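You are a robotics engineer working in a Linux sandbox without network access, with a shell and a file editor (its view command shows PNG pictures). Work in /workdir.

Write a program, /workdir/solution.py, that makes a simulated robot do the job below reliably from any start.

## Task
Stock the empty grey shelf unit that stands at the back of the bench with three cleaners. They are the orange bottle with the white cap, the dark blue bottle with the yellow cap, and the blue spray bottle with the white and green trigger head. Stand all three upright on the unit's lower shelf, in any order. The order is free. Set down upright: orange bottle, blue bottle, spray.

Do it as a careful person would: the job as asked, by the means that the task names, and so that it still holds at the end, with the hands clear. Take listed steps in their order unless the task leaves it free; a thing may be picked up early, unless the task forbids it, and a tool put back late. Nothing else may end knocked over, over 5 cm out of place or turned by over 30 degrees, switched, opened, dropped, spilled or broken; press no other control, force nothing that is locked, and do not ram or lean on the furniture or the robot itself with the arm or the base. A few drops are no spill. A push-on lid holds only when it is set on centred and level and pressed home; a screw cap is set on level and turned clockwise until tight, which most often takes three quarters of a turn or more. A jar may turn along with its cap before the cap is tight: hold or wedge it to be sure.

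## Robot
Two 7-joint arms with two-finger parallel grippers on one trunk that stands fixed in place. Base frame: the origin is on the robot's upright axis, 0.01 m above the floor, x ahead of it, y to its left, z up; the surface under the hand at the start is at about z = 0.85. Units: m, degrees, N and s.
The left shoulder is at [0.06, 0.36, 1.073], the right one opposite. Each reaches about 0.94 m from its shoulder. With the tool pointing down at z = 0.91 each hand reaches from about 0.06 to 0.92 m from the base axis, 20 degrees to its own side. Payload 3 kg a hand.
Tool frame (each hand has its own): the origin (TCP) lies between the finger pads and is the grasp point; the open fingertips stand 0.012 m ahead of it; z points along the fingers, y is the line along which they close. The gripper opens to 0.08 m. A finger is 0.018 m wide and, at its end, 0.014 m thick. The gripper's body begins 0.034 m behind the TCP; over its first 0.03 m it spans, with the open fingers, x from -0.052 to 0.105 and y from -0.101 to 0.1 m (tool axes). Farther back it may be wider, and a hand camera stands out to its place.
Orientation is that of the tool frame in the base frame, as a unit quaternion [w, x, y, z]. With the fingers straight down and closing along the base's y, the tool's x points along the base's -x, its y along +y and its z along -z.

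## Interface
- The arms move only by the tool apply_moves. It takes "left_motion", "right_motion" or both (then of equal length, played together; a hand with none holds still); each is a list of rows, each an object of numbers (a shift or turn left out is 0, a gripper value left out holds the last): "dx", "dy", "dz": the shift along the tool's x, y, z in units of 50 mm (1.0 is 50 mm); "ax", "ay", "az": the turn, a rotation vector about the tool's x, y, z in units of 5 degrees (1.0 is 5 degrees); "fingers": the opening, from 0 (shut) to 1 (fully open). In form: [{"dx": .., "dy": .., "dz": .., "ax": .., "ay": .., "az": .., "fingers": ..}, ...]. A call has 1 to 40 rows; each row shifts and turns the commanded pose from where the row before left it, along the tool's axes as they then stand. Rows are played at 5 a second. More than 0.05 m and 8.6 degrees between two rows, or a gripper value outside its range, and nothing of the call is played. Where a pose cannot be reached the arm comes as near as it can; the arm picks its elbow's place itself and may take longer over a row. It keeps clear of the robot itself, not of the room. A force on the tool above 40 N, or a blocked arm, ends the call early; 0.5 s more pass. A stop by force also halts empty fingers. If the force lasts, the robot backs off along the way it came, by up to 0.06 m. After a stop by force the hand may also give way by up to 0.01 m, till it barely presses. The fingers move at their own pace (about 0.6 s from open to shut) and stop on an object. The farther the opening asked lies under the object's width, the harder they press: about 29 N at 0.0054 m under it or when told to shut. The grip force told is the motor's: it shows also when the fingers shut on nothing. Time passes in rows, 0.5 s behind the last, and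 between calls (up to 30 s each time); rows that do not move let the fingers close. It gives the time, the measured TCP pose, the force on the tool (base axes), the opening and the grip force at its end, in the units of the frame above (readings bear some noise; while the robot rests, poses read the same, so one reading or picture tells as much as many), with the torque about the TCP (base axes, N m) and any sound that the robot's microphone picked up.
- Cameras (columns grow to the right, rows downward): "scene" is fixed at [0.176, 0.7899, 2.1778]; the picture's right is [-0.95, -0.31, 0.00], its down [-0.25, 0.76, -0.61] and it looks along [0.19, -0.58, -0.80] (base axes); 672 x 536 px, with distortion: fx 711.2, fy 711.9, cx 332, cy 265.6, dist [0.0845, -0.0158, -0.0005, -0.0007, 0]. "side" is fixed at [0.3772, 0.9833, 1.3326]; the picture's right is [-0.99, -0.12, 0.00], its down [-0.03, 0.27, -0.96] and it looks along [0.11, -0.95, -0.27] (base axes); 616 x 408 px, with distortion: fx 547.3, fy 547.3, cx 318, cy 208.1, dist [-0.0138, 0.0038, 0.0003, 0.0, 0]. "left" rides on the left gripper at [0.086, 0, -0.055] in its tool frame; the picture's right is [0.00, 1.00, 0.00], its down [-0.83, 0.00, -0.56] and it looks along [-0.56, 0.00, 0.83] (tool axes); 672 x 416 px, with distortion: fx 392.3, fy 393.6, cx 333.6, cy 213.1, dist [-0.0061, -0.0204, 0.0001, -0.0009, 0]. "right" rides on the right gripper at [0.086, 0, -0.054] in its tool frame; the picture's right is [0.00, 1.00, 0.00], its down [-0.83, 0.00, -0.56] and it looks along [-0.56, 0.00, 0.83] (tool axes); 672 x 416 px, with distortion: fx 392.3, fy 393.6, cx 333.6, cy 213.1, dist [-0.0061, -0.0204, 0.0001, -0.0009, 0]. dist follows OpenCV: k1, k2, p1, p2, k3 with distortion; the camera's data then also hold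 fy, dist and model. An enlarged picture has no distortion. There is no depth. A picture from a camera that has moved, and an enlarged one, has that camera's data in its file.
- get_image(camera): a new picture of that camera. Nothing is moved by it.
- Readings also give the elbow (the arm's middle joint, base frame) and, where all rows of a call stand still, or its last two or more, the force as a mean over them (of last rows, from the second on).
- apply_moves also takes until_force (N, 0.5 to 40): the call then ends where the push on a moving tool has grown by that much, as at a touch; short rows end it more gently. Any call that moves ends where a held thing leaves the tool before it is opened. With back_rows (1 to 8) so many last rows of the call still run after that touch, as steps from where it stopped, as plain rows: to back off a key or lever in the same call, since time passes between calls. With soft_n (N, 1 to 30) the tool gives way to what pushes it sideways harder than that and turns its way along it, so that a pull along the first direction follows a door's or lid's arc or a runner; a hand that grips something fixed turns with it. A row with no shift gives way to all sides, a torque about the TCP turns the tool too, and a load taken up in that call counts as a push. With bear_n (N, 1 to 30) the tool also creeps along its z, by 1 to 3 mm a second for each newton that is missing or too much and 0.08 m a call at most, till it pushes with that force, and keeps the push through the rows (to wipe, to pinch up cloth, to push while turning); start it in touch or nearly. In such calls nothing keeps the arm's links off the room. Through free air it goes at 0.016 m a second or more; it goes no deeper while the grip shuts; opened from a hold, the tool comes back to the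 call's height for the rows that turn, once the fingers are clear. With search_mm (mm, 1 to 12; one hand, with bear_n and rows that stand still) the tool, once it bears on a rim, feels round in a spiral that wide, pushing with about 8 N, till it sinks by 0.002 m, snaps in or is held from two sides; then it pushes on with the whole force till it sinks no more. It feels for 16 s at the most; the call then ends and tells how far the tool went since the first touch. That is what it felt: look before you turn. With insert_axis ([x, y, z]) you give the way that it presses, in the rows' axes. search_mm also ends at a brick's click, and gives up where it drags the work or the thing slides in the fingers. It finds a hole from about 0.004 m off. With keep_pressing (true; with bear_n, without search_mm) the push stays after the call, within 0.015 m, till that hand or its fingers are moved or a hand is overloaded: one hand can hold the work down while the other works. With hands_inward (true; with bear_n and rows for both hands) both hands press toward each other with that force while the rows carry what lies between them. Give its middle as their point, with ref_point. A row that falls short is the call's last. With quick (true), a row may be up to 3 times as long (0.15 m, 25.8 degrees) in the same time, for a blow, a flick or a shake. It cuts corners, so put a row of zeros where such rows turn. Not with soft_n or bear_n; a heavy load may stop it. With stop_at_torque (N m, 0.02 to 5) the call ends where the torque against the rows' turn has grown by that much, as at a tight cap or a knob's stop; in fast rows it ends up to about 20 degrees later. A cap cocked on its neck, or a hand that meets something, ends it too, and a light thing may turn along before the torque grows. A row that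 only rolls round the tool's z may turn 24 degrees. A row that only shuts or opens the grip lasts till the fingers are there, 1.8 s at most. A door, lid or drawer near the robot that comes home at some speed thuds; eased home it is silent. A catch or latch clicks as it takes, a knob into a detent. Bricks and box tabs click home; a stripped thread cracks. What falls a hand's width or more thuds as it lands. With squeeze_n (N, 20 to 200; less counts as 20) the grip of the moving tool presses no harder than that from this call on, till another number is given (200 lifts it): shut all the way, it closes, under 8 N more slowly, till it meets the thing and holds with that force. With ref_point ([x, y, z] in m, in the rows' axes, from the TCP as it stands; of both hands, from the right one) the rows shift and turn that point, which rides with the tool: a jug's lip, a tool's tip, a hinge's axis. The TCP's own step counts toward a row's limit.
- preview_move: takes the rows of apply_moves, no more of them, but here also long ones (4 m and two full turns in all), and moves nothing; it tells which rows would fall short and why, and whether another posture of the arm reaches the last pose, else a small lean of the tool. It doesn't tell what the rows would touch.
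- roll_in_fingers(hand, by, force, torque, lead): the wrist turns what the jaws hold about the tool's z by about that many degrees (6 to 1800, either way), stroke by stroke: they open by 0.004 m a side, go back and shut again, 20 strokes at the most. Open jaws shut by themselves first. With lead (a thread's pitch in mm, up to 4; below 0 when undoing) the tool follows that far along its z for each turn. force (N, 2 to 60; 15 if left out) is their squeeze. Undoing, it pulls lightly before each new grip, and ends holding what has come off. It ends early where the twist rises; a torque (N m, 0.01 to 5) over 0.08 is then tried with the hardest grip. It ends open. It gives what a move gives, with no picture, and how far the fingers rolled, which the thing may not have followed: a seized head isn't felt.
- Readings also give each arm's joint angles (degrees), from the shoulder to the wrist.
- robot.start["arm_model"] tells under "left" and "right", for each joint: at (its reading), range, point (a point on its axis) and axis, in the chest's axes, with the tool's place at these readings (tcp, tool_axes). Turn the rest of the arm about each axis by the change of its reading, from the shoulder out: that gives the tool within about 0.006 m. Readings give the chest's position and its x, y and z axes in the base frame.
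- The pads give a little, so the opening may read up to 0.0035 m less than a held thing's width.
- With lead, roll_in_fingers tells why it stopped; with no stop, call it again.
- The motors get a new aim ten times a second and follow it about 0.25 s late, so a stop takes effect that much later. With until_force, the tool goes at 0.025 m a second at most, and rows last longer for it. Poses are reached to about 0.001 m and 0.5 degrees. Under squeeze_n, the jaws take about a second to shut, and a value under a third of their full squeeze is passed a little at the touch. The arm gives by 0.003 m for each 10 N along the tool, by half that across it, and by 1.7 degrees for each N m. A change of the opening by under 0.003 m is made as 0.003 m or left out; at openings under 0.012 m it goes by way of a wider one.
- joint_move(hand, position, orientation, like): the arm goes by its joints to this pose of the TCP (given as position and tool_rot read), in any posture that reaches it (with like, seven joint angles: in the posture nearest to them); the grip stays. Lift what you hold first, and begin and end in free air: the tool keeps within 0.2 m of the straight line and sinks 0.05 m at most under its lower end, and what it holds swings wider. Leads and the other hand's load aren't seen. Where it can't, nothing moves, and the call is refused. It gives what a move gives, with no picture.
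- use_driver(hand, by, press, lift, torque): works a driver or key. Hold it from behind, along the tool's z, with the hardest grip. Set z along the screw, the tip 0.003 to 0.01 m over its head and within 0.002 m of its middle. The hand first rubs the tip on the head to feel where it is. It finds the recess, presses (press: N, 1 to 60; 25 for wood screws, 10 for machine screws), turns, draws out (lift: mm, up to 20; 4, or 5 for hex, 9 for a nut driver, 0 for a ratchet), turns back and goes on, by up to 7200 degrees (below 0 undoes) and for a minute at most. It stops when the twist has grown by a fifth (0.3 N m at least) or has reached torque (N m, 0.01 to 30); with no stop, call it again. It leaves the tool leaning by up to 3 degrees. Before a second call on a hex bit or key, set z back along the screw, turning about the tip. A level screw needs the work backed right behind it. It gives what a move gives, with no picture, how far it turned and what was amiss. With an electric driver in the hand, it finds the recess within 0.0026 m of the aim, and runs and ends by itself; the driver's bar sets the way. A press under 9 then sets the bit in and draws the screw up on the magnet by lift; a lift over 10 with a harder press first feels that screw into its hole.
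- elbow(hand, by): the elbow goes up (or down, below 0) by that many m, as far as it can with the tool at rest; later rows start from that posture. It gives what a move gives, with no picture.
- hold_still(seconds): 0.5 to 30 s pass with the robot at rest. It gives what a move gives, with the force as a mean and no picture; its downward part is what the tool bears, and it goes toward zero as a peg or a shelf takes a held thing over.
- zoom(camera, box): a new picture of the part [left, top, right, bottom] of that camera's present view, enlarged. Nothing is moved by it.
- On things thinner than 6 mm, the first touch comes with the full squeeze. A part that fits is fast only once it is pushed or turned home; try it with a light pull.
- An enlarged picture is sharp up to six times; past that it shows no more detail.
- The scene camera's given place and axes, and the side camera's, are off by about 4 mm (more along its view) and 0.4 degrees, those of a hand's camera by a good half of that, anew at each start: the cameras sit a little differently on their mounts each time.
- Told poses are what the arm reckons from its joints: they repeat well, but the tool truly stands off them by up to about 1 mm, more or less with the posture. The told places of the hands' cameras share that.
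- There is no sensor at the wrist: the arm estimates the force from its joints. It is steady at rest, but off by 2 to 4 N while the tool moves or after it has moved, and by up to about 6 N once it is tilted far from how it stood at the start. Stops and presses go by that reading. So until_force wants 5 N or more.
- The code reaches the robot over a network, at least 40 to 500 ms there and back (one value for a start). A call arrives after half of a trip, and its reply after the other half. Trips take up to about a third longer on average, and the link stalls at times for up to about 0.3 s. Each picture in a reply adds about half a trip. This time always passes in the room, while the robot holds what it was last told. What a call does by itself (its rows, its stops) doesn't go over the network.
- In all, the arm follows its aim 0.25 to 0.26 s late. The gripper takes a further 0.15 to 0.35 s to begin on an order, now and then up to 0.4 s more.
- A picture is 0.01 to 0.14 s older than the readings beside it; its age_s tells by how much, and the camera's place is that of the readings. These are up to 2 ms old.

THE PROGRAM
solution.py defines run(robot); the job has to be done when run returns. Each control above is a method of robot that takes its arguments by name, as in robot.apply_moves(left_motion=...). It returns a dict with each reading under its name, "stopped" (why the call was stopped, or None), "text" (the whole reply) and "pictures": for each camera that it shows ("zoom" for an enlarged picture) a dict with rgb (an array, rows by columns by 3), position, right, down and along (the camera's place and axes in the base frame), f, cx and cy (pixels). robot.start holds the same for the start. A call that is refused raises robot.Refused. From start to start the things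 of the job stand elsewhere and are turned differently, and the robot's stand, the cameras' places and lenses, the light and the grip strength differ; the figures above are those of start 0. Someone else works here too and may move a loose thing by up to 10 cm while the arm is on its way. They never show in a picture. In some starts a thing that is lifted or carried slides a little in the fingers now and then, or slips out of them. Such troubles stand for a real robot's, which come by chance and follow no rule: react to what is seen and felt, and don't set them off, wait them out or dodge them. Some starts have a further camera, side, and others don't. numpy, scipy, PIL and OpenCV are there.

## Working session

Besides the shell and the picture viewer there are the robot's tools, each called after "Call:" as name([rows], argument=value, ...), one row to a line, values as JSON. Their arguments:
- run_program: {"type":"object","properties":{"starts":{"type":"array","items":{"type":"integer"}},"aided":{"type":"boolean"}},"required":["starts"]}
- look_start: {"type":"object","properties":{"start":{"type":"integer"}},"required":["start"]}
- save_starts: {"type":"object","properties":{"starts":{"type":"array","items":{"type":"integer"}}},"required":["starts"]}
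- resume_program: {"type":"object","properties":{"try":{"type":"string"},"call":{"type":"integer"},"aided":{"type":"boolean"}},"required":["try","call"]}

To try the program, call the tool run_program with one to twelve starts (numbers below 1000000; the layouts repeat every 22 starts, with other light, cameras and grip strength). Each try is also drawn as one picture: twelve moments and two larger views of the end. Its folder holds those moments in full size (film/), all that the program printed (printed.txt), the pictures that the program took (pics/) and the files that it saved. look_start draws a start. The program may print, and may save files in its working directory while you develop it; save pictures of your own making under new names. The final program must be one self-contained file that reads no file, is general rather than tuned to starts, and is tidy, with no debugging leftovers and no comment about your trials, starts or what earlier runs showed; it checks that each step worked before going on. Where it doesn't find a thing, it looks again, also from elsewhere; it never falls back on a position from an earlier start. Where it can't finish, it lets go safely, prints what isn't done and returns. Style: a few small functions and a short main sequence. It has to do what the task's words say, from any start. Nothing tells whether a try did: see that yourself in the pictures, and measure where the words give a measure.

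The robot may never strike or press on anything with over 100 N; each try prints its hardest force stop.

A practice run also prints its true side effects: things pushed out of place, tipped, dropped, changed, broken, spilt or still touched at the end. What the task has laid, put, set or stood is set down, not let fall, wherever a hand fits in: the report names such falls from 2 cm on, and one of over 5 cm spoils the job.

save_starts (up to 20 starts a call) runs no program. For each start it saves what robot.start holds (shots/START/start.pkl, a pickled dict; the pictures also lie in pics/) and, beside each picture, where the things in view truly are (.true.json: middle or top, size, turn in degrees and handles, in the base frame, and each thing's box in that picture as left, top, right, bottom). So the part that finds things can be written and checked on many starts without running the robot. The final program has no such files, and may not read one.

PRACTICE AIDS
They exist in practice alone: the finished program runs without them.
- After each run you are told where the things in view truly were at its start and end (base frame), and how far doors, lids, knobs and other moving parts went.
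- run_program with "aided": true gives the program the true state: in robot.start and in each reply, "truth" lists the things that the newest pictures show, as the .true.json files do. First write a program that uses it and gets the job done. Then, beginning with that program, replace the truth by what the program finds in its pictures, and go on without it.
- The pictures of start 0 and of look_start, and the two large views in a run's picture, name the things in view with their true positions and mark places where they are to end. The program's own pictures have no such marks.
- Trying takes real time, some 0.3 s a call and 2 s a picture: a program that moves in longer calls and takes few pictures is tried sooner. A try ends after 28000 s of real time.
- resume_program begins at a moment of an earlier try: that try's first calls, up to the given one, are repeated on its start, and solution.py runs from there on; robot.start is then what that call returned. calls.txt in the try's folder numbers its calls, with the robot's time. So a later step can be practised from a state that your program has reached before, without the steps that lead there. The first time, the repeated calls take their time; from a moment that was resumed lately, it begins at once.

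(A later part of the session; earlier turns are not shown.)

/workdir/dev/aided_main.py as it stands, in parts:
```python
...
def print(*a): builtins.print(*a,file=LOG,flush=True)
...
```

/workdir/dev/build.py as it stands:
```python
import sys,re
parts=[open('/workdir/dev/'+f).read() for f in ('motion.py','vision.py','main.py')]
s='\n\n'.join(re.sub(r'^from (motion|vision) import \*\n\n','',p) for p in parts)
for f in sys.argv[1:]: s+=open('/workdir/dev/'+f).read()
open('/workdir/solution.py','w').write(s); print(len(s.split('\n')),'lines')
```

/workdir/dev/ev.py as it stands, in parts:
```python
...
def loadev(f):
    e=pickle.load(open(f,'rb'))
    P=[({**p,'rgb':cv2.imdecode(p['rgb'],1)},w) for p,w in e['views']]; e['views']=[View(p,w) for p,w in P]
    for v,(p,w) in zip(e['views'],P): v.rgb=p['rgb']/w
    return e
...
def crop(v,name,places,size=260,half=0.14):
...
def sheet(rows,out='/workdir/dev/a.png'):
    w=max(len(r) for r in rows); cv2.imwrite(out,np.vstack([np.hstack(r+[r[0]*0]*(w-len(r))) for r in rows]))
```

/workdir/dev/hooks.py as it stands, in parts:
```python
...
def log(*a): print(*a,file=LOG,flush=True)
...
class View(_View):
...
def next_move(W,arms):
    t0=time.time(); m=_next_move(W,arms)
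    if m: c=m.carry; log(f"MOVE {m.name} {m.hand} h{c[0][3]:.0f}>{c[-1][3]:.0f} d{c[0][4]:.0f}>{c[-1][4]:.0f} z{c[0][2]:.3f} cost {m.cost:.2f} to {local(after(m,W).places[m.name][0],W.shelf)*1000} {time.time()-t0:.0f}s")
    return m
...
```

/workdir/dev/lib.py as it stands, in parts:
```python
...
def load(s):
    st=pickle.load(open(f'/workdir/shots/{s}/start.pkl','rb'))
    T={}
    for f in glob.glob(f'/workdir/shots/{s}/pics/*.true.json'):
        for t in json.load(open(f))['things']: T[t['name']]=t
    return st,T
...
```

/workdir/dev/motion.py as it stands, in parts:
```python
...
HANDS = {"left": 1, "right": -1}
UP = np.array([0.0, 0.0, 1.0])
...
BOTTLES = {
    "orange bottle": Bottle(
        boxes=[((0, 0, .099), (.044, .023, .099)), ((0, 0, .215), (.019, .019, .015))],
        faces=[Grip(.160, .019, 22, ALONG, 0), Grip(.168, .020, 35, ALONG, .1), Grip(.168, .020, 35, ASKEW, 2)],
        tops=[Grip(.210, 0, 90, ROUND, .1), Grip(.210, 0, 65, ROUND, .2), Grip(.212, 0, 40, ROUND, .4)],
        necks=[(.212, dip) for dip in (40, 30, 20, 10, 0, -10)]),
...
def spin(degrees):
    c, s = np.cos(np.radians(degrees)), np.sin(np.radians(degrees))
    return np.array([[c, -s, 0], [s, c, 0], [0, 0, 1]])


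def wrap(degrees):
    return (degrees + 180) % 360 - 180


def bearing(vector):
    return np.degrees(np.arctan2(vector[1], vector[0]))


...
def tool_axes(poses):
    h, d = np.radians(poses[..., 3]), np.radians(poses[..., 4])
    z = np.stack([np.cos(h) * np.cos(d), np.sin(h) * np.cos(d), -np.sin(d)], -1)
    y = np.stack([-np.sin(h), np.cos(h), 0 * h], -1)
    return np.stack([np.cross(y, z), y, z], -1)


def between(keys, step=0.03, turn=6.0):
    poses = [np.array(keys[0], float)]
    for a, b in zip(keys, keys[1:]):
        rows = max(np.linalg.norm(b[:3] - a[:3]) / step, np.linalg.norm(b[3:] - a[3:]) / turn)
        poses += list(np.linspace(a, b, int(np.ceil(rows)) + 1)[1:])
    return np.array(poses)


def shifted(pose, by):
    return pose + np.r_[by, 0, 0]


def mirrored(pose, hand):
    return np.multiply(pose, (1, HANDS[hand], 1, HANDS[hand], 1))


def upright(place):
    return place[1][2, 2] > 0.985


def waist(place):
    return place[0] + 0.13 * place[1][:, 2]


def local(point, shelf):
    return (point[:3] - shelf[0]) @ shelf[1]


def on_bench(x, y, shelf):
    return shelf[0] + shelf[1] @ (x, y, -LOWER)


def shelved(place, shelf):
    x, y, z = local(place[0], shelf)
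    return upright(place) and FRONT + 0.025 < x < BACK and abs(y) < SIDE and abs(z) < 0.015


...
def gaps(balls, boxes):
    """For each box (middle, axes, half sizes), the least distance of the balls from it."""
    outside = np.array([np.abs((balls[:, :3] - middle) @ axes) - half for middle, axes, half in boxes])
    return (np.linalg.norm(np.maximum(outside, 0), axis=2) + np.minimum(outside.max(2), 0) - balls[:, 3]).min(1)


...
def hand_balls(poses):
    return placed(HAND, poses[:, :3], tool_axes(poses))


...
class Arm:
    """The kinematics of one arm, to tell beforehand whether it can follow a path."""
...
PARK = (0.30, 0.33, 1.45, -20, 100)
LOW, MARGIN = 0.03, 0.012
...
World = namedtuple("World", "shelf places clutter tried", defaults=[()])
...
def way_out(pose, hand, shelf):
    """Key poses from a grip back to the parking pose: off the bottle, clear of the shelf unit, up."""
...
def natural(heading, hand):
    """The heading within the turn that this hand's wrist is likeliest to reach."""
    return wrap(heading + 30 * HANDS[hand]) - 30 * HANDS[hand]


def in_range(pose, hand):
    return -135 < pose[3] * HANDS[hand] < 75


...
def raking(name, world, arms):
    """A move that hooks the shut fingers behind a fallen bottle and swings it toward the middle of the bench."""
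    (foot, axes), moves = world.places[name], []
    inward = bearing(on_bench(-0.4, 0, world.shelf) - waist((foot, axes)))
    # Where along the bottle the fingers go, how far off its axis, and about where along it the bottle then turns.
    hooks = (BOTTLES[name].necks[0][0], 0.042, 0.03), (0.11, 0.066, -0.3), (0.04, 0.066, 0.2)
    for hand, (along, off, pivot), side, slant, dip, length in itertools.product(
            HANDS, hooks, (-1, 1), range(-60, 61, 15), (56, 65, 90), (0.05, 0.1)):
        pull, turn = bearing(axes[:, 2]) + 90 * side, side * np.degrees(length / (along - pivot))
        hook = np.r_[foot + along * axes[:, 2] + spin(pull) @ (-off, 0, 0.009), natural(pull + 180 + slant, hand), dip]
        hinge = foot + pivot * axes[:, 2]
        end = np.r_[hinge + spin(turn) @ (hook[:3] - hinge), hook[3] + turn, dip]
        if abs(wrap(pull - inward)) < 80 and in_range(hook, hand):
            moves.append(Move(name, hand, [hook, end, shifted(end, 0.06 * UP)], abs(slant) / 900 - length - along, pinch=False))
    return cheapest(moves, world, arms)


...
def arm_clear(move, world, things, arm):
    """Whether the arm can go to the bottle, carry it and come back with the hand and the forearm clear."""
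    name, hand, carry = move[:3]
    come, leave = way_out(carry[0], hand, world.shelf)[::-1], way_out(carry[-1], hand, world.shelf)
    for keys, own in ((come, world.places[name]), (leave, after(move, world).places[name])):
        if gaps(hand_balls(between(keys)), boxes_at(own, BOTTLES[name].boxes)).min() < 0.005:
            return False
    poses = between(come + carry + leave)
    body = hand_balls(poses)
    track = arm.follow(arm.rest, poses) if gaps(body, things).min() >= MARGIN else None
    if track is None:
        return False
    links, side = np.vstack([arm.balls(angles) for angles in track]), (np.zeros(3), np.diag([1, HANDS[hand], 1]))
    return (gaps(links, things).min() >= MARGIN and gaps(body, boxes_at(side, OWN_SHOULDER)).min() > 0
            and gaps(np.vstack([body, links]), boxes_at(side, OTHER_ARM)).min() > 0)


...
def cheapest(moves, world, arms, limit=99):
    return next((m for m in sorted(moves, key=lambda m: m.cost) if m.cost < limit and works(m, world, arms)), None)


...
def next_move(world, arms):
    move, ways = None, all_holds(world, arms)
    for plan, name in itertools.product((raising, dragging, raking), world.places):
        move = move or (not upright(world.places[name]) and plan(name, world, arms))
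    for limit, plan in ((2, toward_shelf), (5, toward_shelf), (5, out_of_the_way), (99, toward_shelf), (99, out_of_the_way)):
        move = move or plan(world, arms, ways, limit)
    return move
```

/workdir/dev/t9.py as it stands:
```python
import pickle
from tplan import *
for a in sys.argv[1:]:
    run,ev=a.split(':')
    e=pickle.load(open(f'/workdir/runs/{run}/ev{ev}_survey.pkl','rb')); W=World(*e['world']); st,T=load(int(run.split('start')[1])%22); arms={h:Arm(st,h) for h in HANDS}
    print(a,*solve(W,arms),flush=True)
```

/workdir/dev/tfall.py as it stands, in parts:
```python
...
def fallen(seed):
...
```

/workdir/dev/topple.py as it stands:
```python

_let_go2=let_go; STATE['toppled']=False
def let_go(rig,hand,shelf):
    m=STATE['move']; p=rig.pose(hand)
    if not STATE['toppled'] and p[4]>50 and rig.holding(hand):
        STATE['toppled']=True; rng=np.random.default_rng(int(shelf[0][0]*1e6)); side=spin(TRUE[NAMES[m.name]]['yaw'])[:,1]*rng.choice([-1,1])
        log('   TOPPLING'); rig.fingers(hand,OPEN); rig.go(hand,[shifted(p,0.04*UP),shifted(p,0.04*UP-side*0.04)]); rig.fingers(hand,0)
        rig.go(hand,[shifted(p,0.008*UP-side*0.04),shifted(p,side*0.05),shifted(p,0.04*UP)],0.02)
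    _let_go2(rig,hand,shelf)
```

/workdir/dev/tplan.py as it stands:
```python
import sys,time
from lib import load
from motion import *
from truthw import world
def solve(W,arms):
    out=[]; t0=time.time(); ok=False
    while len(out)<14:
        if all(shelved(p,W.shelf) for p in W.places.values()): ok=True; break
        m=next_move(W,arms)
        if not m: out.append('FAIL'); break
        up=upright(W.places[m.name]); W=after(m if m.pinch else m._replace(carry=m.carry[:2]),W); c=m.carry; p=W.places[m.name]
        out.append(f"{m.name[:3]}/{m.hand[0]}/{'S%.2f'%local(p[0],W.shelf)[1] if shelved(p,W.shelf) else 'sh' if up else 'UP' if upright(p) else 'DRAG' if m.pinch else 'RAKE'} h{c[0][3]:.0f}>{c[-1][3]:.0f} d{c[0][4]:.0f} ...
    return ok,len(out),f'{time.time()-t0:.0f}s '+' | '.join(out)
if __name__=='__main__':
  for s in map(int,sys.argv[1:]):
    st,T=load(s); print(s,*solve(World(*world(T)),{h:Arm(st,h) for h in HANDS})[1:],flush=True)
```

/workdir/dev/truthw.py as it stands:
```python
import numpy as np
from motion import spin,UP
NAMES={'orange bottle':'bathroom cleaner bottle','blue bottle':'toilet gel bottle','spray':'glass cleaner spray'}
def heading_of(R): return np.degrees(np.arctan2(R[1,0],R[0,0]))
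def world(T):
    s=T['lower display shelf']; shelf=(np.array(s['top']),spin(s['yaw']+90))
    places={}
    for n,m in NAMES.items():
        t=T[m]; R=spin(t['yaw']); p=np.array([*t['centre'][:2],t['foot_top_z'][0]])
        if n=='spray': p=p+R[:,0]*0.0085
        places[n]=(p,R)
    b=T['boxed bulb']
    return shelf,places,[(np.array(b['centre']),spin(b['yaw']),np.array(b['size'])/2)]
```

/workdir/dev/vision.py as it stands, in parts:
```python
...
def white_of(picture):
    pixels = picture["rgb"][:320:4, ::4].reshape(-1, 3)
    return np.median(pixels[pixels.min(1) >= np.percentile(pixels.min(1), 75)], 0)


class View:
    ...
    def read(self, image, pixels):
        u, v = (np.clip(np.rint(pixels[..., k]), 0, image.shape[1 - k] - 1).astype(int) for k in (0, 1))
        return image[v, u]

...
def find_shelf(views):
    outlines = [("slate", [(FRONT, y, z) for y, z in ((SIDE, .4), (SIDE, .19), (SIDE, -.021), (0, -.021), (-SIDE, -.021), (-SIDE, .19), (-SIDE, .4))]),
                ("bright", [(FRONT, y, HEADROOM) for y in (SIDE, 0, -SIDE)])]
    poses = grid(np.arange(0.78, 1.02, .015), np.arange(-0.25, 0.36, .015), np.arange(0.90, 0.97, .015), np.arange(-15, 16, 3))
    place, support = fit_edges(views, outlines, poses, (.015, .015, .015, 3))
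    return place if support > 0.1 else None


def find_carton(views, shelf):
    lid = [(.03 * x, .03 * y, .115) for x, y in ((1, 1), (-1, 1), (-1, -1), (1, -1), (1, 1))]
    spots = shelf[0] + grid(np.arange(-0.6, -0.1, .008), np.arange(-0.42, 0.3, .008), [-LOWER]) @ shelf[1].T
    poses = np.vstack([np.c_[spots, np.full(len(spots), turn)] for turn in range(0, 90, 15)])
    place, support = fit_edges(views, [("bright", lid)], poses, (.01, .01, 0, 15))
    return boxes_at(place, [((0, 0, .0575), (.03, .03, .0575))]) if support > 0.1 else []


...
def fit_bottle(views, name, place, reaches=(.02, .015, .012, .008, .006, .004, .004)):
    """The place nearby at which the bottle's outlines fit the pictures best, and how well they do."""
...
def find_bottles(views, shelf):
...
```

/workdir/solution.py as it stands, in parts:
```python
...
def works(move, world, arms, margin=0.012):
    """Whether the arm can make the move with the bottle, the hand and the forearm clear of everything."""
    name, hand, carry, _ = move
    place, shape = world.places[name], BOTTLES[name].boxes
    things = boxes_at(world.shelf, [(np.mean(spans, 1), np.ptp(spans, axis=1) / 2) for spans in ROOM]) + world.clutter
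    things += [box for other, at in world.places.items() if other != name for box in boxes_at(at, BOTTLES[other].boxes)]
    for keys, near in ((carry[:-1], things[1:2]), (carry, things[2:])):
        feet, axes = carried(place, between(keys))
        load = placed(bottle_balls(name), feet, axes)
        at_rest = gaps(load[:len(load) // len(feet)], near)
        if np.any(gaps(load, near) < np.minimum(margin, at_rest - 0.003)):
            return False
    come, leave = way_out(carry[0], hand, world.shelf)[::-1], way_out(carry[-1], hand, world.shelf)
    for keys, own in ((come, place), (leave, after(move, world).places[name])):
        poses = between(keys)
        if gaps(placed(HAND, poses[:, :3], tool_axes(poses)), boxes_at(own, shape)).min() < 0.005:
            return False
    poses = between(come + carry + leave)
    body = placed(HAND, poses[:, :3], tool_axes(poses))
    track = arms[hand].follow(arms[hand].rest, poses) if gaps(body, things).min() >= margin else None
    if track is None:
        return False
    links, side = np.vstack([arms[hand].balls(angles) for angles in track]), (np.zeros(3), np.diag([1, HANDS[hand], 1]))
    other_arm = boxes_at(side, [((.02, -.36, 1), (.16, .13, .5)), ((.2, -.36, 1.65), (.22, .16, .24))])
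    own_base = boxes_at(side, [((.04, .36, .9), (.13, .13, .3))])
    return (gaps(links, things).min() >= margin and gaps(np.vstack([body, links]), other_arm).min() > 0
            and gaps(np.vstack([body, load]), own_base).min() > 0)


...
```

```bash
cd /workdir/dev; export OMP_NUM_THREADS=1; python tdiag.py 017_start7:03 017_start1:03 13 25 30 36; python - <<'E'
import pickle
from tfall import *
def show(W): print({n[:3]:local(p[0],W.shelf)[:2].round(2).tolist() for n,p in W.places.items()},'box',local(W.clutter[0][0],W.shelf).round(2),W.shelf[0].round(2))
for r in ('017_start7','017_start1'): show(World(*pickle.load(open(f'/workdir/runs/{r}/ev03_survey.pkl','rb'))['world']))
for s in (6,13,25,30,36): show(fallen(s)[1])
E
```

```text
017_start7:03 spray [-0.183 -0.022 -0.07 ] -78 0
    dragging {'body1': 14}
    raking {'body1': 132, 'load1': 108, 'body8': 36, 'body2': 24, 'body1+': 16, 'body8+': 8}
017_start1:03 spray [-0.169  0.1   -0.07 ] -82 0
    dragging {'body1': 14}
    raking {'body1': 180, 'load1': 108, 'body1+': 16, 'body2': 16, 'body0+': 4}
13 spray [-0.28  -0.161 -0.07 ] 146 0
    dragging {'OK': 9, 'links10': 3, 'reach': 2}
    raking {'links10': 51, 'reach': 27, 'j7': 15, 'OK': 13, 'links9': 2}
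25 spray [-0.218 -0.062 -0.07 ] 143 0
    dragging {'links10': 5, 'links9': 4, 'body9+': 2, 'OK': 2, 'reach': 1}
    raking {'reach': 78, 'links12': 46, 'j7': 34, 'links10': 33, 'OK': 30, 'links9': 22, 'body10': 8}
30 orange bottle [-0.167 -0.098 -0.07 ] 26 35
    dragging {'body2': 8, 'body12': 4}
    raking {'body2': 112, 'body12': 50, 'own': 46, 'body11': 34, 'body11+': 8, 'body2+': 2}
36 blue bottle [-0.22   0.125 -0.07 ] 147 0
    dragging {'reach': 6, 'links9': 5, 'body0': 2, 'body0+': 2, 'links10': 1}
    raking {'reach': 101, 'body9': 59, 'OK': 24, 'j7': 22, 'links9': 20, 'links12': 20, 'body9+': 17}
{'ora': [-0.49, 0.12], 'blu': [-0.6, 0.02], 'spr': [-0.18, -0.02]} box [-0.18 -0.31 -0.01] [ 0.87 -0.04  0.92]
{'ora': [-0.54, 0.18], 'blu': [-0.54, 0.08], 'spr': [-0.17, 0.1]} box [-0.2  -0.24 -0.01] [ 0.93 -0.08  0.92]
{'ora': [-0.48, 0.12], 'blu': [-0.22, -0.02], 'spr': [-0.39, -0.26]} box [-0.2  -0.26 -0.01] [0.9  0.01 0.92]
{'ora': [-0.48, 0.18], 'blu': [-0.43, -0.36], 'spr': [-0.28, -0.16]} box [-0.24 -0.31 -0.01] [0.91 0.01 0.93]
{'ora': [-0.49, 0.1], 'blu': [-0.56, -0.16], 'spr': [-0.22, -0.06]} box [-0.2  -0.26 -0.01] [0.91 0.04 0.94]
{'ora': [-0.18, -0.1], 'blu': [-0.55, -0.06], 'spr': [-0.23, -0.19]} box [-0.17 -0.31 -0.01] [ 0.89 -0.01  0.93]
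{'ora': [-0.52, 0.13], 'blu': [-0.22, 0.12], 'spr': [-0.52, -0.05]} box [-0.23 -0.31 -0.01] [0.86 0.08 0.92]
```

```bash
cd /workdir/dev; python - <<'E'
s=open('motion.py').read()
def rep(a,b):
    global s
    assert s.count(a)==1,a
    s=s.replace(a,b)
rep('''swings it toward the middle of the bench."""''','''swings it away from the shelf unit."""''')
rep("    inward = bearing(on_bench(-0.4, 0, world.shelf) - waist((foot, axes)))\n","")
rep("if abs(wrap(pull - inward)) < 80 and in_range(hook, hand):","if abs(wrap(pull - bearing(world.shelf[1][:, 0]))) > 115 and in_range(hook, hand):")
rep("pinch=False))\n    return cheapest(moves, world, arms)","pinch=False))\n    return cheapest(moves, world, arms) if local(waist((foot, axes)), world.shelf)[0] > -0.24 else None")
rep("    body = hand_balls(poses)\n","    body, margin = hand_balls(poses), MARGIN if move.pinch else 0.002\n")
rep("if gaps(body, things).min() >= MARGIN else None","if gaps(body, things).min() >= margin else None")
open('motion.py','w').write(s)
E
cat > main.py <<'E'
from vision import *

# ---------------------------------------------------------------- acting

OPEN = 0.08
SURVEY = [(0.28, 0.30, 1.52, -42, 84), (0.44, 0.40, 1.50, -88, 85), (0.42, 0.22, 1.42, -18, 72)]
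ELSEWHERE = [(0.50, 0.20, 1.37, -10, 62), (0.38, 0.20, 1.47, -10, 103), (0.40, 0.30, 1.47, 40, 90)]
# Metres and degrees a row. A load goes slowly, so that the hand can stop before it pushes over a bottle that slipped.
BRISK, STEADY, GENTLE = (0.04, 7), (0.02, 5), (0.006, 2)


class Rig:
    """The robot with its latest readings, moved in tool poses."""

    def __init__(self, robot):
        self.robot, self.now, self.whites = robot, robot.start, {}
        self.arms = {hand: Arm(robot.start, hand) for hand in HANDS}

    def frame(self, hand):
        w, *xyz = self.now[hand + "_tool_rot"]
        return np.array(self.now[hand + "_position"]), Rotation.from_quat([*xyz, w]).as_matrix()

    def pose(self, hand):
        position, axes = self.frame(hand)
        heading = natural(bearing(axes[:, 1]) - 90, hand)
        ahead, _, rise = axes[:, 2] @ spin(heading)
        return np.r_[position, heading, 90 + bearing((-rise, -ahead))]

    def gap(self, hand):
        return self.now[hand + "_finger_gap"]

    def holding(self, hand):
        return self.now[hand + "_grip_force"] > 5 and 0.012 < self.gap(hand) < 0.07

    def rows(self, hand, poses):
        """The steps from where the hand is through the poses, and one more to settle."""
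        (position, axes), rows = self.frame(hand), []
        for pose, aim in zip(poses, tool_axes(poses)):
            step = np.r_[(pose[:3] - position) @ axes / 0.05, Rotation.from_matrix(axes.T @ aim).as_rotvec(degrees=True) / 5]
            parts = 1 + int(max(np.linalg.norm(step[:3]), np.linalg.norm(step[3:]) / 1.7))
            rows += [dict(zip(("dx", "dy", "dz", "ax", "ay", "az"), (step / parts).tolist()))] * parts
            position, axes = pose[:3], aim
        rows.append({"dx": 0})
        if self.holding(hand):
            # Fingers aimed a little under the width hold firmly, but don't shoot a sliding bottle out as shut ones do.
            rows[0]["fingers"] = (self.gap(hand) - 0.005) / OPEN
        return rows

    def play(self, paths, **options):
        """Moves one hand or both along equally long paths; tells whether they got to the end without a stop."""
        for first in range(1, max(map(len, paths.values())), 32):
            parts = {hand: poses[first:first + 32] for hand, poses in paths.items()}
            self.now = self.robot.apply_moves(**{hand + "_motion": self.rows(hand, parts[hand]) for hand in parts}, **options)
            if self.now["stopped"] or any(np.linalg.norm((self.pose(hand) - parts[hand][-1])[:3]) > 0.015 for hand in parts):
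                return False
        return True

    def go(self, hand, keys, pace, **options):
        return self.play({hand: between([self.pose(hand), *keys], *pace)}, **options)

    def both_to(self, pose):
        ends = {hand: [self.pose(hand), mirrored(pose, hand)] for hand in HANDS}
        count = max(len(between(keys, *BRISK)) for keys in ends.values())
        return self.play({hand: np.linspace(*ends[hand], count) for hand in HANDS})

    def fingers(self, hand, gap):
        if abs(self.gap(hand) - gap) > 0.003:
            self.now = self.robot.apply_moves(**{hand + "_motion": [{"fingers": gap / OPEN}]})

    def home(self, hand):
        """Puts the parked arm into the posture that its moves are planned from; tells whether it is near that."""
        rest, park = np.degrees(self.arms[hand].rest), mirrored(PARK, hand)
        if np.abs(rest - self.now[hand + "_joint angles"]).max() > 3:
            *xyz, w = Rotation.from_matrix(tool_axes(park)).as_quat().tolist()
            with contextlib.suppress(self.robot.Refused):
                self.now = self.robot.joint_move(hand=hand, position=park[:3].tolist(), orientation=[w, *xyz], like=rest.tolist())
        return np.abs(rest - self.now[hand + "_joint angles"]).max() < 20

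    def look(self, hand):
        picture = self.robot.get_image(camera=hand)["pictures"][hand]
        return View(picture, self.whites.setdefault(hand, white_of(picture)))


def survey(rig, shelf=None):
    """Looks the bench and the shelf over, from further places if something is missed. Returns the world and the views."""
    views = []
    for poses in (SURVEY, ELSEWHERE):
        for pose in poses:
            rig.both_to(pose)
            views += [rig.look(hand) for hand in HANDS]
        shelf = shelf or find_shelf(views)
        places = find_bottles(views, shelf) if shelf else {}
        if len(places) == len(BOTTLES):
            break
    rig.both_to(PARK)
    return World(shelf, places, find_carton(views, shelf) if shelf else []), views


def still_there(view, name, place):
    return fit_bottle([view], name, place, [0.005])[1] > 0.17


def take(rig, move, world, views, confirmed):
    """Goes to the bottle, checks that it is still there and takes hold. Returns the poses to carry it through, or None."""
    name, hand, carry = move[:3]
    back, out, up, _ = way_out(carry[0], hand, world.shelf)
    rig.fingers(hand, OPEN if move.pinch else 0)
    if not (rig.home(hand) and rig.go(hand, [up, out, back], BRISK)):
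        return None
    close, seen = rig.look(hand), world.places[name]
    if not confirmed and not still_there(close, name, seen):
        return None
    error = (waist(fit_bottle(views + [close], name, seen, (.008, .006, .004, .004))[0]) - waist(seen)) * (1, 1, 0)
    back, grip, *carry = [shifted(pose, error) for pose in [back, *carry]]
    if not rig.go(hand, [back, grip], GENTLE, until_force=15):
        return None
    rig.fingers(hand, 0)
    return carry if rig.holding(hand) == move.pinch else None


def bring(rig, hand, carry):
    """Carries the held bottle and sets it down by feel: at once if it slides while low, back where it was if blocked."""
    width, passed = rig.gap(hand), [rig.pose(hand)]
    for pose in between(passed + carry[:-1], 0.1, 30)[1:]:
        arrived = rig.go(hand, [pose], GENTLE)
        if not arrived and rig.holding(hand):
            rig.go(hand, passed[:0:-1], GENTLE)
        slid = abs(rig.gap(hand) - width) > 0.0025 and pose[2] < passed[0][2] + LOW + 0.004
        if slid or not arrived or not rig.holding(hand):
            break
        passed.append(pose)
    for _ in range(2):
        if rig.holding(hand) and np.linalg.norm((rig.pose(hand) - carry[-1])[:3]) > 0.008:
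            rig.go(hand, [shifted(rig.pose(hand), -0.31 * UP)], GENTLE, until_force=8)


def let_go(rig, hand, shelf):
    """Opens the fingers and parks the hand; tells whether it came free."""
    for _ in range(3):
        rig.fingers(hand, OPEN)
        back, *rest = way_out(rig.pose(hand), hand, shelf)
        if rig.go(hand, [back], STEADY) and rig.go(hand, rest, BRISK):
            return True
    return False


def run(robot):
    rig, tried, confirmed = Rig(robot), [], False
    world, views = survey(rig)
    while world.shelf and len(tried) < 24 and (move := next_move(world._replace(tried=tried), rig.arms)):
        tried.append(move.carry[0])
        carry = take(rig, move, world, views, confirmed)
        confirmed = not carry
        if carry and move.pinch:
            bring(rig, move.hand, carry)
        elif carry:
            rig.go(move.hand, carry, GENTLE)
        if not let_go(rig, move.hand, world.shelf):
            print(f"The {move.hand} hand is open but can't be drawn back.")
            break
        views.clear()
        world, views = survey(rig, world.shelf)
    missing = [name for name in BOTTLES if name not in world.places or not shelved(world.places[name], world.shelf)]
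    print("Not on the lower shelf: " + ", ".join(missing) if missing else "All three cleaners stand on the lower shelf.")
E
sed -i '1s/^/import contextlib\n/' motion.py
python - <<'E'
s=open('hooks.py').read()
s=s.replace("cost {m.cost:.2f}","{'' if m.pinch else 'RAKE '}cost {m.cost:.2f}")
open('hooks.py','w').write(s)
s=open('topple.py').read()
s=s.replace("side*0.04)]); rig.fingers","side*0.04)],BRISK); rig.fingers").replace(",0.02)",",(0.012,5))")
open('topple.py','w').write(s)
E
export OMP_NUM_THREADS=1; (python t9.py 017_start1:03  & python t9.py 017_start7:03; wait) | sed -E 's/ h-?[0-9]+>-?[0-9]+//g'; python build.py hooks.py; cat tclose.py
```

```text
017_start1:03 True 9 18s spr/r/RAKE d56>56 | spr/r/DRAG d90>91 | spr/r/UP d75>162 | spr/r/sh d65 | spr/r/S0.13 d35 | blu/r/sh d65 | blu/r/S0.00 d22 | ora/r/sh d90 | ora/r/S-0.12 d35
017_start7:03 True 9 19s spr/r/RAKE d65>65 | spr/r/DRAG d100>101 | spr/r/UP d100>187 | spr/r/sh d90 | spr/r/S0.00 d35 | ora/l/sh d65 | ora/r/S0.12 d22 | blu/r/sh d90 | blu/r/S-0.12 d35
872 lines
from ev import *
rng=np.random.default_rng(0); A=[];B=[]
R=[(.005,),(.008,),(.005,.004),(.008,.004),(.006,.003),(.008,.004,.002)]
for f in sorted(glob.glob('../runs/01[2-4]*/ev*_close.pkl')):
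    e=loadev(f); v=e['views']; n=e['name']; p=e['place']
    stats=lambda p:[fit_bottle(v,n,p,upright(p),r)[1] for r in R]
    A.append(stats(p))
    for k in range(12):
        d=rng.uniform(.025,.1); B.append((*stats((p[0]+spin(rng.uniform(0,360))@(d,0,0),p[1])),d))
A,B=np.array(A),np.array(B); np.set_printoptions(precision=3,suppress=True)
for k,r in enumerate(R):
    th=A[:,k].min(); print(r,np.percentile(A[:,k],[0,2,10,50]),'missed at min',(B[:,k]>th).mean().round(3),'at .85min',(B[:,k]>.85*th).mean().round(3),np.sort(B[B[:,k]>.85*th,-1])[-5:])
```

Call:
run_program(starts=[11,17,18,19], aided=true)

```text
start 11: the program ran to its end; ended at 72 s after 27 calls; force stops 0; side effects: none; picture: runs/023_start11/film.png
truly, at the start (base frame, m): bathroom cleaner bottle middle [0.444, 0.232, 0.983], turned -98.0 degrees; lower display shelf top [0.932, 0.112, 0.94], turned -90.0 degrees; toilet gel bottle middle [0.534, -0.208, 0.964], turned -24.0 degrees; glass cleaner spray middle [0.574, 0.181, 0.999], turned -77.0 degrees; front glass spray trigger middle [0.567, 0.212, 1.083], turned to -0.0 degrees (shut 0.0, open 20.0); bathroom cleaner cap middle [0.444, 0.232, 1.084], turned -98.0 degrees; toilet gel cap middle [0.534, -0.208, 1.065], turned -24.0 degrees; boxed bulb middle [0.694, -0.196, 0.927], turned -78.0 degrees; print key middle [0.763, -0.336, 0.972], slid to -0.0 (shut 0.0, open 0.002); clear key middle [0.762, -0.391, 0.972], slid to -0.0 (shut 0.0, open 0.002); labeller roll lid middle [0.849, -0.367, 0.976], turned to -0.0 degrees (shut 0.0, open 105.0)
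truly, at the end (base frame, m): bathroom cleaner bottle middle [0.444, 0.232, 0.983], turned -98.0 degrees; lower display shelf top [0.932, 0.112, 0.94], turned -90.0 degrees; toilet gel bottle middle [0.921, -0.014, 1.034], turned 2.0 degrees; glass cleaner spray middle [0.574, 0.181, 0.999], turned -77.0 degrees; bathroom cleaner cap middle [0.444, 0.232, 1.084], turned -98.0 degrees
truly, parts that move: front glass spray trigger turns from 0 (shut) to 20 (open) degrees: -0 at the start, -0 to -0 on the way, -0 at the end; print key slides from 0 (shut) to 2 (open) mm: -0 at the start, -0 to -0 on the way, -0 at the end; clear key slides from 0 (shut) to 2 (open) mm: -0 at the start, -0 to -0 on the way, -0 at the end; labeller roll lid turns from 0 (shut) to 105 (open) degrees: -0 at the start, -0 to -0 on the way, -0 at the end; left bench drawer slides from 0 (shut) to 330 (open) mm: 0 at the start, 0 to 0 on the way, 0 at the end
The right hand is open but can't be drawn back.
Not on the lower shelf: orange bottle, blue bottle, spray

start 17: the program ran to its end; ended at 55 s after 24 calls; force stops 0; side effects: none; picture: runs/023_start17/film.png
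truly, at the start (base frame, m): bathroom cleaner bottle middle [0.421, 0.129, 0.98], turned -30.0 degrees; lower display shelf top [0.904, -0.021, 0.937], turned -95.0 degrees; toilet gel bottle middle [0.453, -0.272, 0.961], turned 119.0 degrees; glass cleaner spray middle [0.578, 0.154, 0.996], turned 132.0 degrees; toilet gel cap middle [0.453, -0.272, 1.062], turned 119.0 degrees; front glass spray trigger middle [0.599, 0.131, 1.081], turned to -0.0 degrees (shut 0.0, open 20.0); bathroom cleaner cap middle [0.421, 0.129, 1.082], turned -30.0 degrees; boxed bulb middle [0.68, -0.264, 0.925], turned -83.0 degrees; print key middle [0.697, -0.453, 0.969], slid to -0.0 (shut 0.0, open 0.002); clear key middle [0.691, -0.508, 0.969], slid to -0.0 (shut 0.0, open 0.002); labeller roll lid middle [0.78, -0.491, 0.973], turned to -0.0 degrees (shut 0.0, open 105.0); price labeller middle [0.736, -0.548, 0.975], turned -95.0 degrees
truly, at the end (base frame, m): bathroom cleaner bottle middle [0.421, 0.129, 0.98], turned -30.0 degrees; lower display shelf top [0.904, -0.021, 0.937], turned -95.0 degrees; toilet gel bottle middle [0.453, -0.272, 0.961], turned 119.0 degrees; glass cleaner spray middle [0.635, 0.068, 0.996], turned 55.0 degrees; toilet gel cap middle [0.453, -0.272, 1.062], turned 119.0 degrees; bathroom cleaner cap middle [0.421, 0.129, 1.082], turned -30.0 degrees
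truly, parts that move: front glass spray trigger turns from 0 (shut) to 20 (open) degrees: -0 at the start, -0 to -0 on the way, -0 at the end; print key slides from 0 (shut) to 2 (open) mm: -0 at the start, -0 to -0 on the way, -0 at the end; clear key slides from 0 (shut) to 2 (open) mm: -0 at the start, -0 to -0 on the way, -0 at the end; labeller roll lid turns from 0 (shut) to 105 (open) degrees: -0 at the start, -0 to -0 on the way, -0 at the end; left bench drawer slides from 0 (shut) to 330 (open) mm: 0 at the start, 0 to 0 on the way, 0 at the end
The left hand is open but can't be drawn back.
Not on the lower shelf: orange bottle, blue bottle, spray

start 18: the program ran to its end; ended at 68 s after 27 calls; force stops 0; side effects: none; picture: runs/023_start18/film.png
truly, at the start (base frame, m): bathroom cleaner bottle middle [0.429, 0.207, 0.97], turned -44.0 degrees; lower display shelf top [0.891, 0.007, 0.927], turned -93.0 degrees; toilet gel bottle middle [0.481, -0.137, 0.951], turned -133.0 degrees; glass cleaner spray middle [0.578, 0.108, 0.986], turned 60.0 degrees; bathroom cleaner cap middle [0.429, 0.207, 1.072], turned -44.0 degrees; toilet gel cap middle [0.481, -0.137, 1.052], turned -133.0 degrees; front glass spray trigger middle [0.562, 0.081, 1.071], turned to -0.0 degrees (shut 0.0, open 20.0); boxed bulb middle [0.679, -0.224, 0.915], turned -81.0 degrees; print key middle [0.702, -0.434, 0.959], slid to -0.0 (shut 0.0, open 0.002)
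truly, at the end (base frame, m): bathroom cleaner bottle middle [0.429, 0.207, 0.97], turned -44.0 degrees; lower display shelf top [0.891, 0.007, 0.927], turned -93.0 degrees; toilet gel bottle middle [0.481, -0.137, 0.951], turned -133.0 degrees; glass cleaner spray middle [0.89, 0.003, 1.056], turned 141.0 degrees; bathroom cleaner cap middle [0.429, 0.207, 1.072], turned -44.0 degrees
truly, parts that move: front glass spray trigger turns from 0 (shut) to 20 (open) degrees: -0 at the start, -0 to -0 on the way, -0 at the end; print key slides from 0 (shut) to 2 (open) mm: -0 at the start, -0 to -0 on the way, -0 at the end; left bench drawer slides from 0 (shut) to 330 (open) mm: 0 at the start, 0 to 0 on the way, 0 at the end
The left hand is open but can't be drawn back.
Not on the lower shelf: orange bottle, blue bottle, spray

start 19: the program ran to its end; ended at 49 s after 23 calls; force stops 0; side effects: none; picture: runs/023_start19/film.png
truly, at the start (base frame, m): bathroom cleaner bottle middle [0.368, 0.122, 0.969], turned 30.0 degrees; lower display shelf top [0.892, 0.02, 0.926], turned -86.0 degrees; toilet gel bottle middle [0.535, -0.205, 0.95], turned -176.0 degrees; glass cleaner spray middle [0.615, -0.098, 0.985], turned -175.0 degrees; toilet gel cap middle [0.535, -0.205, 1.051], turned -176.0 degrees; front glass spray trigger middle [0.646, -0.095, 1.07], turned to -0.0 degrees (shut 0.0, open 20.0); bathroom cleaner cap middle [0.368, 0.122, 1.071], turned 30.0 degrees; boxed bulb middle [0.711, -0.263, 0.914], turned -74.0 degrees; print key middle [0.758, -0.44, 0.958], slid to -0.0 (shut 0.0, open 0.002); clear key middle [0.762, -0.495, 0.958], slid to -0.0 (shut 0.0, open 0.002); labeller roll lid middle [0.846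, -0.464, 0.962], turned to -0.0 degrees (shut 0.0, open 105.0)
truly, at the end (base frame, m): bathroom cleaner bottle middle [0.368, 0.122, 0.969], turned 30.0 degrees; lower display shelf top [0.892, 0.02, 0.926], turned -86.0 degrees; toilet gel bottle middle [0.535, -0.205, 0.95], turned -176.0 degrees; glass cleaner spray middle [0.706, -0.14, 0.985], turned 124.0 degrees; bathroom cleaner cap middle [0.368, 0.122, 1.071], turned 30.0 degrees
truly, parts that move: front glass spray trigger turns from 0 (shut) to 20 (open) degrees: -0 at the start, -0 to -0 on the way, -0 at the end; print key slides from 0 (shut) to 2 (open) mm: -0 at the start, -0 to -0 on the way, -0 at the end; clear key slides from 0 (shut) to 2 (open) mm: -0 at the start, -0 to -0 on the way, -0 at the end; labeller roll lid turns from 0 (shut) to 105 (open) degrees: -0 at the start, -0 to -0 on the way, -0 at the end; left bench drawer slides from 0 (shut) to 330 (open) mm: 0 at the start, 0 to 0 on the way, 0 at the end
The right hand is open but can't be drawn back.
Not on the lower shelf: orange bottle, blue bottle, spray
```

```bash
cd /workdir/dev; cat > brief.sh <<'E'
for f in /workdir/runs/$1*/log.txt; do echo "== $(basename $(dirname $f))"; awk '/^MOVE/{printf "%s %s %s %s %s %s %s| ",substr($2,1,3),($3=="bottle"?substr($4,1,1):substr($3,1,1)),($3=="bottle"?$5:$4),($3=="bottle"?$6:$5),(/RAKE/?"RAKE":""),"",$NF} /STOP|NOT THERE|MOVED|FALLEN|NOT FOUND|TOPPL|Error/{print ""; print substr($0,1,(/STOP/?80:230)); if(/STOP/){getline; print}}' $f; echo; done
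E
bash brief.sh 023
```

```text
== 023_start11
blu r h-21>4 d22>22   1s| 
== 023_start17
spr l h-46>-125 d90>90   2s| 
== 023_start18
spr l h-119>-37 d35>35   2s| 
== 023_start19
spr r h4>-56 d90>90   3s| 
```

```bash
cd /workdir/runs; tail -n +3 023_start17/log.txt | cut -c1-130; tail -12 023_start17/calls.txt; python - <<'E'
import pickle
s=pickle.load(open('/workdir/shots/0/start.pkl','rb')); print([k for k in s], s.get('stopped'))
E
```

```text
   homed
   c14 t=28.7 z=1.105 gap=0.0800 g=0 Fz=2.5 rel=[   9.    2. -109.] yaw=178 tilt=0
   c15 t=30.2 z=1.105 gap=0.0242 g=25 Fz=2.3 rel=[  10.    1. -108.] yaw=-180 tilt=0
   c16 t=32.6 z=1.135 gap=0.0238 g=20 Fz=-3.2 rel=[   6.   -1. -128.] yaw=-180 tilt=0
   c17 t=36.3 z=1.134 gap=0.0238 g=20 Fz=-2.4 rel=[   6.   -0. -127.] yaw=180 tilt=0
   c18 t=40.0 z=1.134 gap=0.0238 g=20 Fz=-2.4 rel=[   6.   -1. -127.] yaw=180 tilt=0
   c19 t=43.8 z=1.134 gap=0.0238 g=20 Fz=-2.3 rel=[   6.   -1. -128.] yaw=180 tilt=0
   c20 t=45.4 z=1.124 gap=0.0238 g=20 Fz=-1.3 rel=[   5.   -1. -127.] yaw=180 tilt=0 touch
   c21 t=46.6 z=1.124 gap=0.0238 g=20 Fz=0.1 rel=[   5.   -1. -127.] yaw=180 tilt=0 touch
   c22 t=48.3 z=1.124 gap=0.0796 g=0 Fz=2.6 rel=[   5.   -1. -128.] yaw=180 tilt=0
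   c23 t=50.0 z=1.193 gap=0.0796 g=0 Fz=2.5 rel=[   5.   -0. -197.] yaw=180 tilt=0
   c24 t=54.7 z=1.450 gap=0.0796 g=0 Fz=1.7 rel=[ 405. -132. -454.] yaw=75 tilt=0
13 24.6 s get_image
14 28.7 s apply_moves
15 30.2 s apply_moves
16 32.6 s apply_moves
17 36.3 s apply_moves
18 40.0 s apply_moves
19 43.8 s apply_moves
20 45.4 s apply_moves
21 46.6 s apply_moves
22 48.3 s apply_moves
23 50.0 s apply_moves
24 54.7 s apply_moves
['stopped', 'text', 'time', 'left_position', 'left_tool_rot', 'left_ft_force', 'left_torque', 'left_finger_gap', 'left_grip_force', 'left_joint angles', 'left_elbow', 'right_position', 'right_tool_rot', 'right_ft_force', 'right_torque', 'right_finger_gap', 'right_grip_force', 'right_joint angles', 'right_elbow', 'chest position', 'chest axes', 'pictures', 'arm_model'] None
```

```bash
cd /workdir/dev; sed -i 's/    _let_go(rig,hand,shelf); STATE\[.held.\]=None/    r=_let_go(rig,hand,shelf); STATE["held"]=None; return r/' hooks.py; sed -i 's/^    _let_go2(rig,hand,shelf)/    return _let_go2(rig,hand,shelf)/' topple.py; cat > slides.py <<'E'
import glob,re,sys,numpy as np
for f in sorted(glob.glob('/workdir/runs/%s*/log.txt'%sys.argv[1])):
    for blk in open(f).read().split('\nMOVE ')[1:]:
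        rows=[]
        for l in blk.split('\n'):
            m=re.search(r'c(\d+) t=([\d.]+) z=([\d.]+) gap=([\d.]+).*rel=\[(.*)\] yaw=(\S+) tilt=(\d+)',l)
            if m and 0.005<float(m[4])<0.07: rows.append([float(m[k]) for k in (1,2,3,4)]+[float(x) for x in m[5].split()]+[float(m[7])])
        if len(rows)>1:
            R=np.array(rows); d=R[:,4:7]-R[0,4:7]
            if R[0,7]<20 and (np.abs(d).max()>6 or R[:,7].max()>4): print(f.split('/')[3],' '.join(blk.split('\n')[0].split()[:5]),'c%d'%R[np.abs(np.diff(d[:,2])).argmax()+1,0],'d',d[-1],'dgap %.1f'%((R[-1,3]-R[0,3])*1000),'tilt',R[:,7].max())
E
python slides.py '0[12]'; python build.py hooks.py
cat > tclose.py <<'E'
from ev import *
rng=np.random.default_rng(0); A=[];B=[];rows=[]
for f in sorted(glob.glob('../runs/0*/ev*_close.pkl')):
    e=loadev(f); v=e['views']; n=e['name']; p=e['place']
    stats=lambda p:fit_bottle(v,n,p,[.005])[1]
    A.append(stats(p))
    if A[-1]<.22: print(f,n,round(A[-1],3),upright(p)); rows.append(crop(v[0],n,[p],330,.2))
    for k in range(8):
        d=rng.uniform(.025,.1); B.append((stats((p[0]+spin(rng.uniform(0,360))@(d,0,0),p[1])),d))
A,B=np.array(A),np.array(B)
for th in (.12,.14,.15,.17,.2): print(th,(A<th).mean().round(3),(B[:,0]>th).mean().round(3))
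sheet([rows[:4],rows[4:8]] if len(rows)>4 else [rows])
E
OMP_NUM_THREADS=1 python tclose.py
```

```text
012_start0 spray right h1>3 d22>22 z0.960 c17 d [ 4.  0. -2.] dgap -0.6 tilt 5.0
013_start6 blue bottle right h65>27 d35>35 c160 d [ 0.  1. -4.] dgap -0.9 tilt 7.0
013_start8 spray right h43>34 d22>22 z0.975 c59 d [ 6.  0. -6.] dgap -1.0 tilt 3.0
014_start10 orange bottle right h7>4 d35>35 c39 d [-2.  2. -1.] dgap -1.7 tilt 5.0
014_start17 blue bottle right h-66>-1 d35>35 c84 d [ 1. -0. -4.] dgap -0.8 tilt 5.0
016_start17 blue bottle right h54>19 d35>35 c148 d [ 1. -0. -3.] dgap 0.4 tilt 5.0
018_start11 orange bottle left h57>-23 d65>65 c43 d [ 41.  14. -39.] dgap -13.2 tilt 35.0
018_start14 spray right h-50>-57 d90>90 z1.089 c33 d [-37. -32. -29.] dgap -3.4 tilt 1.0
018_start14 orange bottle left h25>-57 d90>90 c113 d [  0.   1. -27.] dgap -0.7 tilt 1.0
018_start17 spray right h56>29 d35>35 z0.971 c40 d [ 108.   19. -137.] dgap -3.9 tilt 92.0
018_start17 orange bottle left h-66>-9 d35>35 c108 d [-6.  0. -2.] dgap 0.4 tilt 6.0
023_start17 spray left h-46>-125 d90>90 z1.105 c16 d [ -5.  -2. -19.] dgap -0.4 tilt 0.0
872 lines
../runs/013_start6/ev12_close.pkl blue bottle 0.181 True
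../runs/013_start7/ev02_close.pkl spray 0.212 True
../runs/013_start7/ev12_close.pkl blue bottle 0.201 True
../runs/013_start9/ev02_close.pkl spray 0.207 True
../runs/014_start14/ev02_close.pkl spray 0.121 True
../runs/014_start15/ev02_close.pkl orange bottle 0.219 True
../runs/014_start15/ev08_close.pkl spray 0.199 True
../runs/014_start17/ev04_close.pkl spray 0.211 True
../runs/014_start21/ev02_close.pkl spray 0.194 True
../runs/016_start1/ev04_close.pkl spray 0.202 True
../runs/016_start7/ev02_close.pkl spray 0.206 True
../runs/016_start9/ev02_close.pkl spray 0.186 True
../runs/017_start1/ev08_close.pkl blue bottle 0.202 False
../runs/017_start7/ev02_close.pkl spray 0.218 True
../runs/017_start7/ev06_close.pkl blue bottle 0.217 True
../runs/018_start13/ev06_close.pkl spray 0.214 True
../runs/018_start14/ev02_close.pkl spray 0.124 True
../runs/018_start14/ev05_close.pkl spray 0.134 True
../runs/018_start14/ev08_close.pkl spray 0.205 True
../runs/018_start14/ev12_close.pkl orange bottle 0.219 True
0.12 0.0 0.05
0.14 0.019 0.033
0.15 0.019 0.025
0.17 0.019 0.02
0.2 0.044 0.011
```

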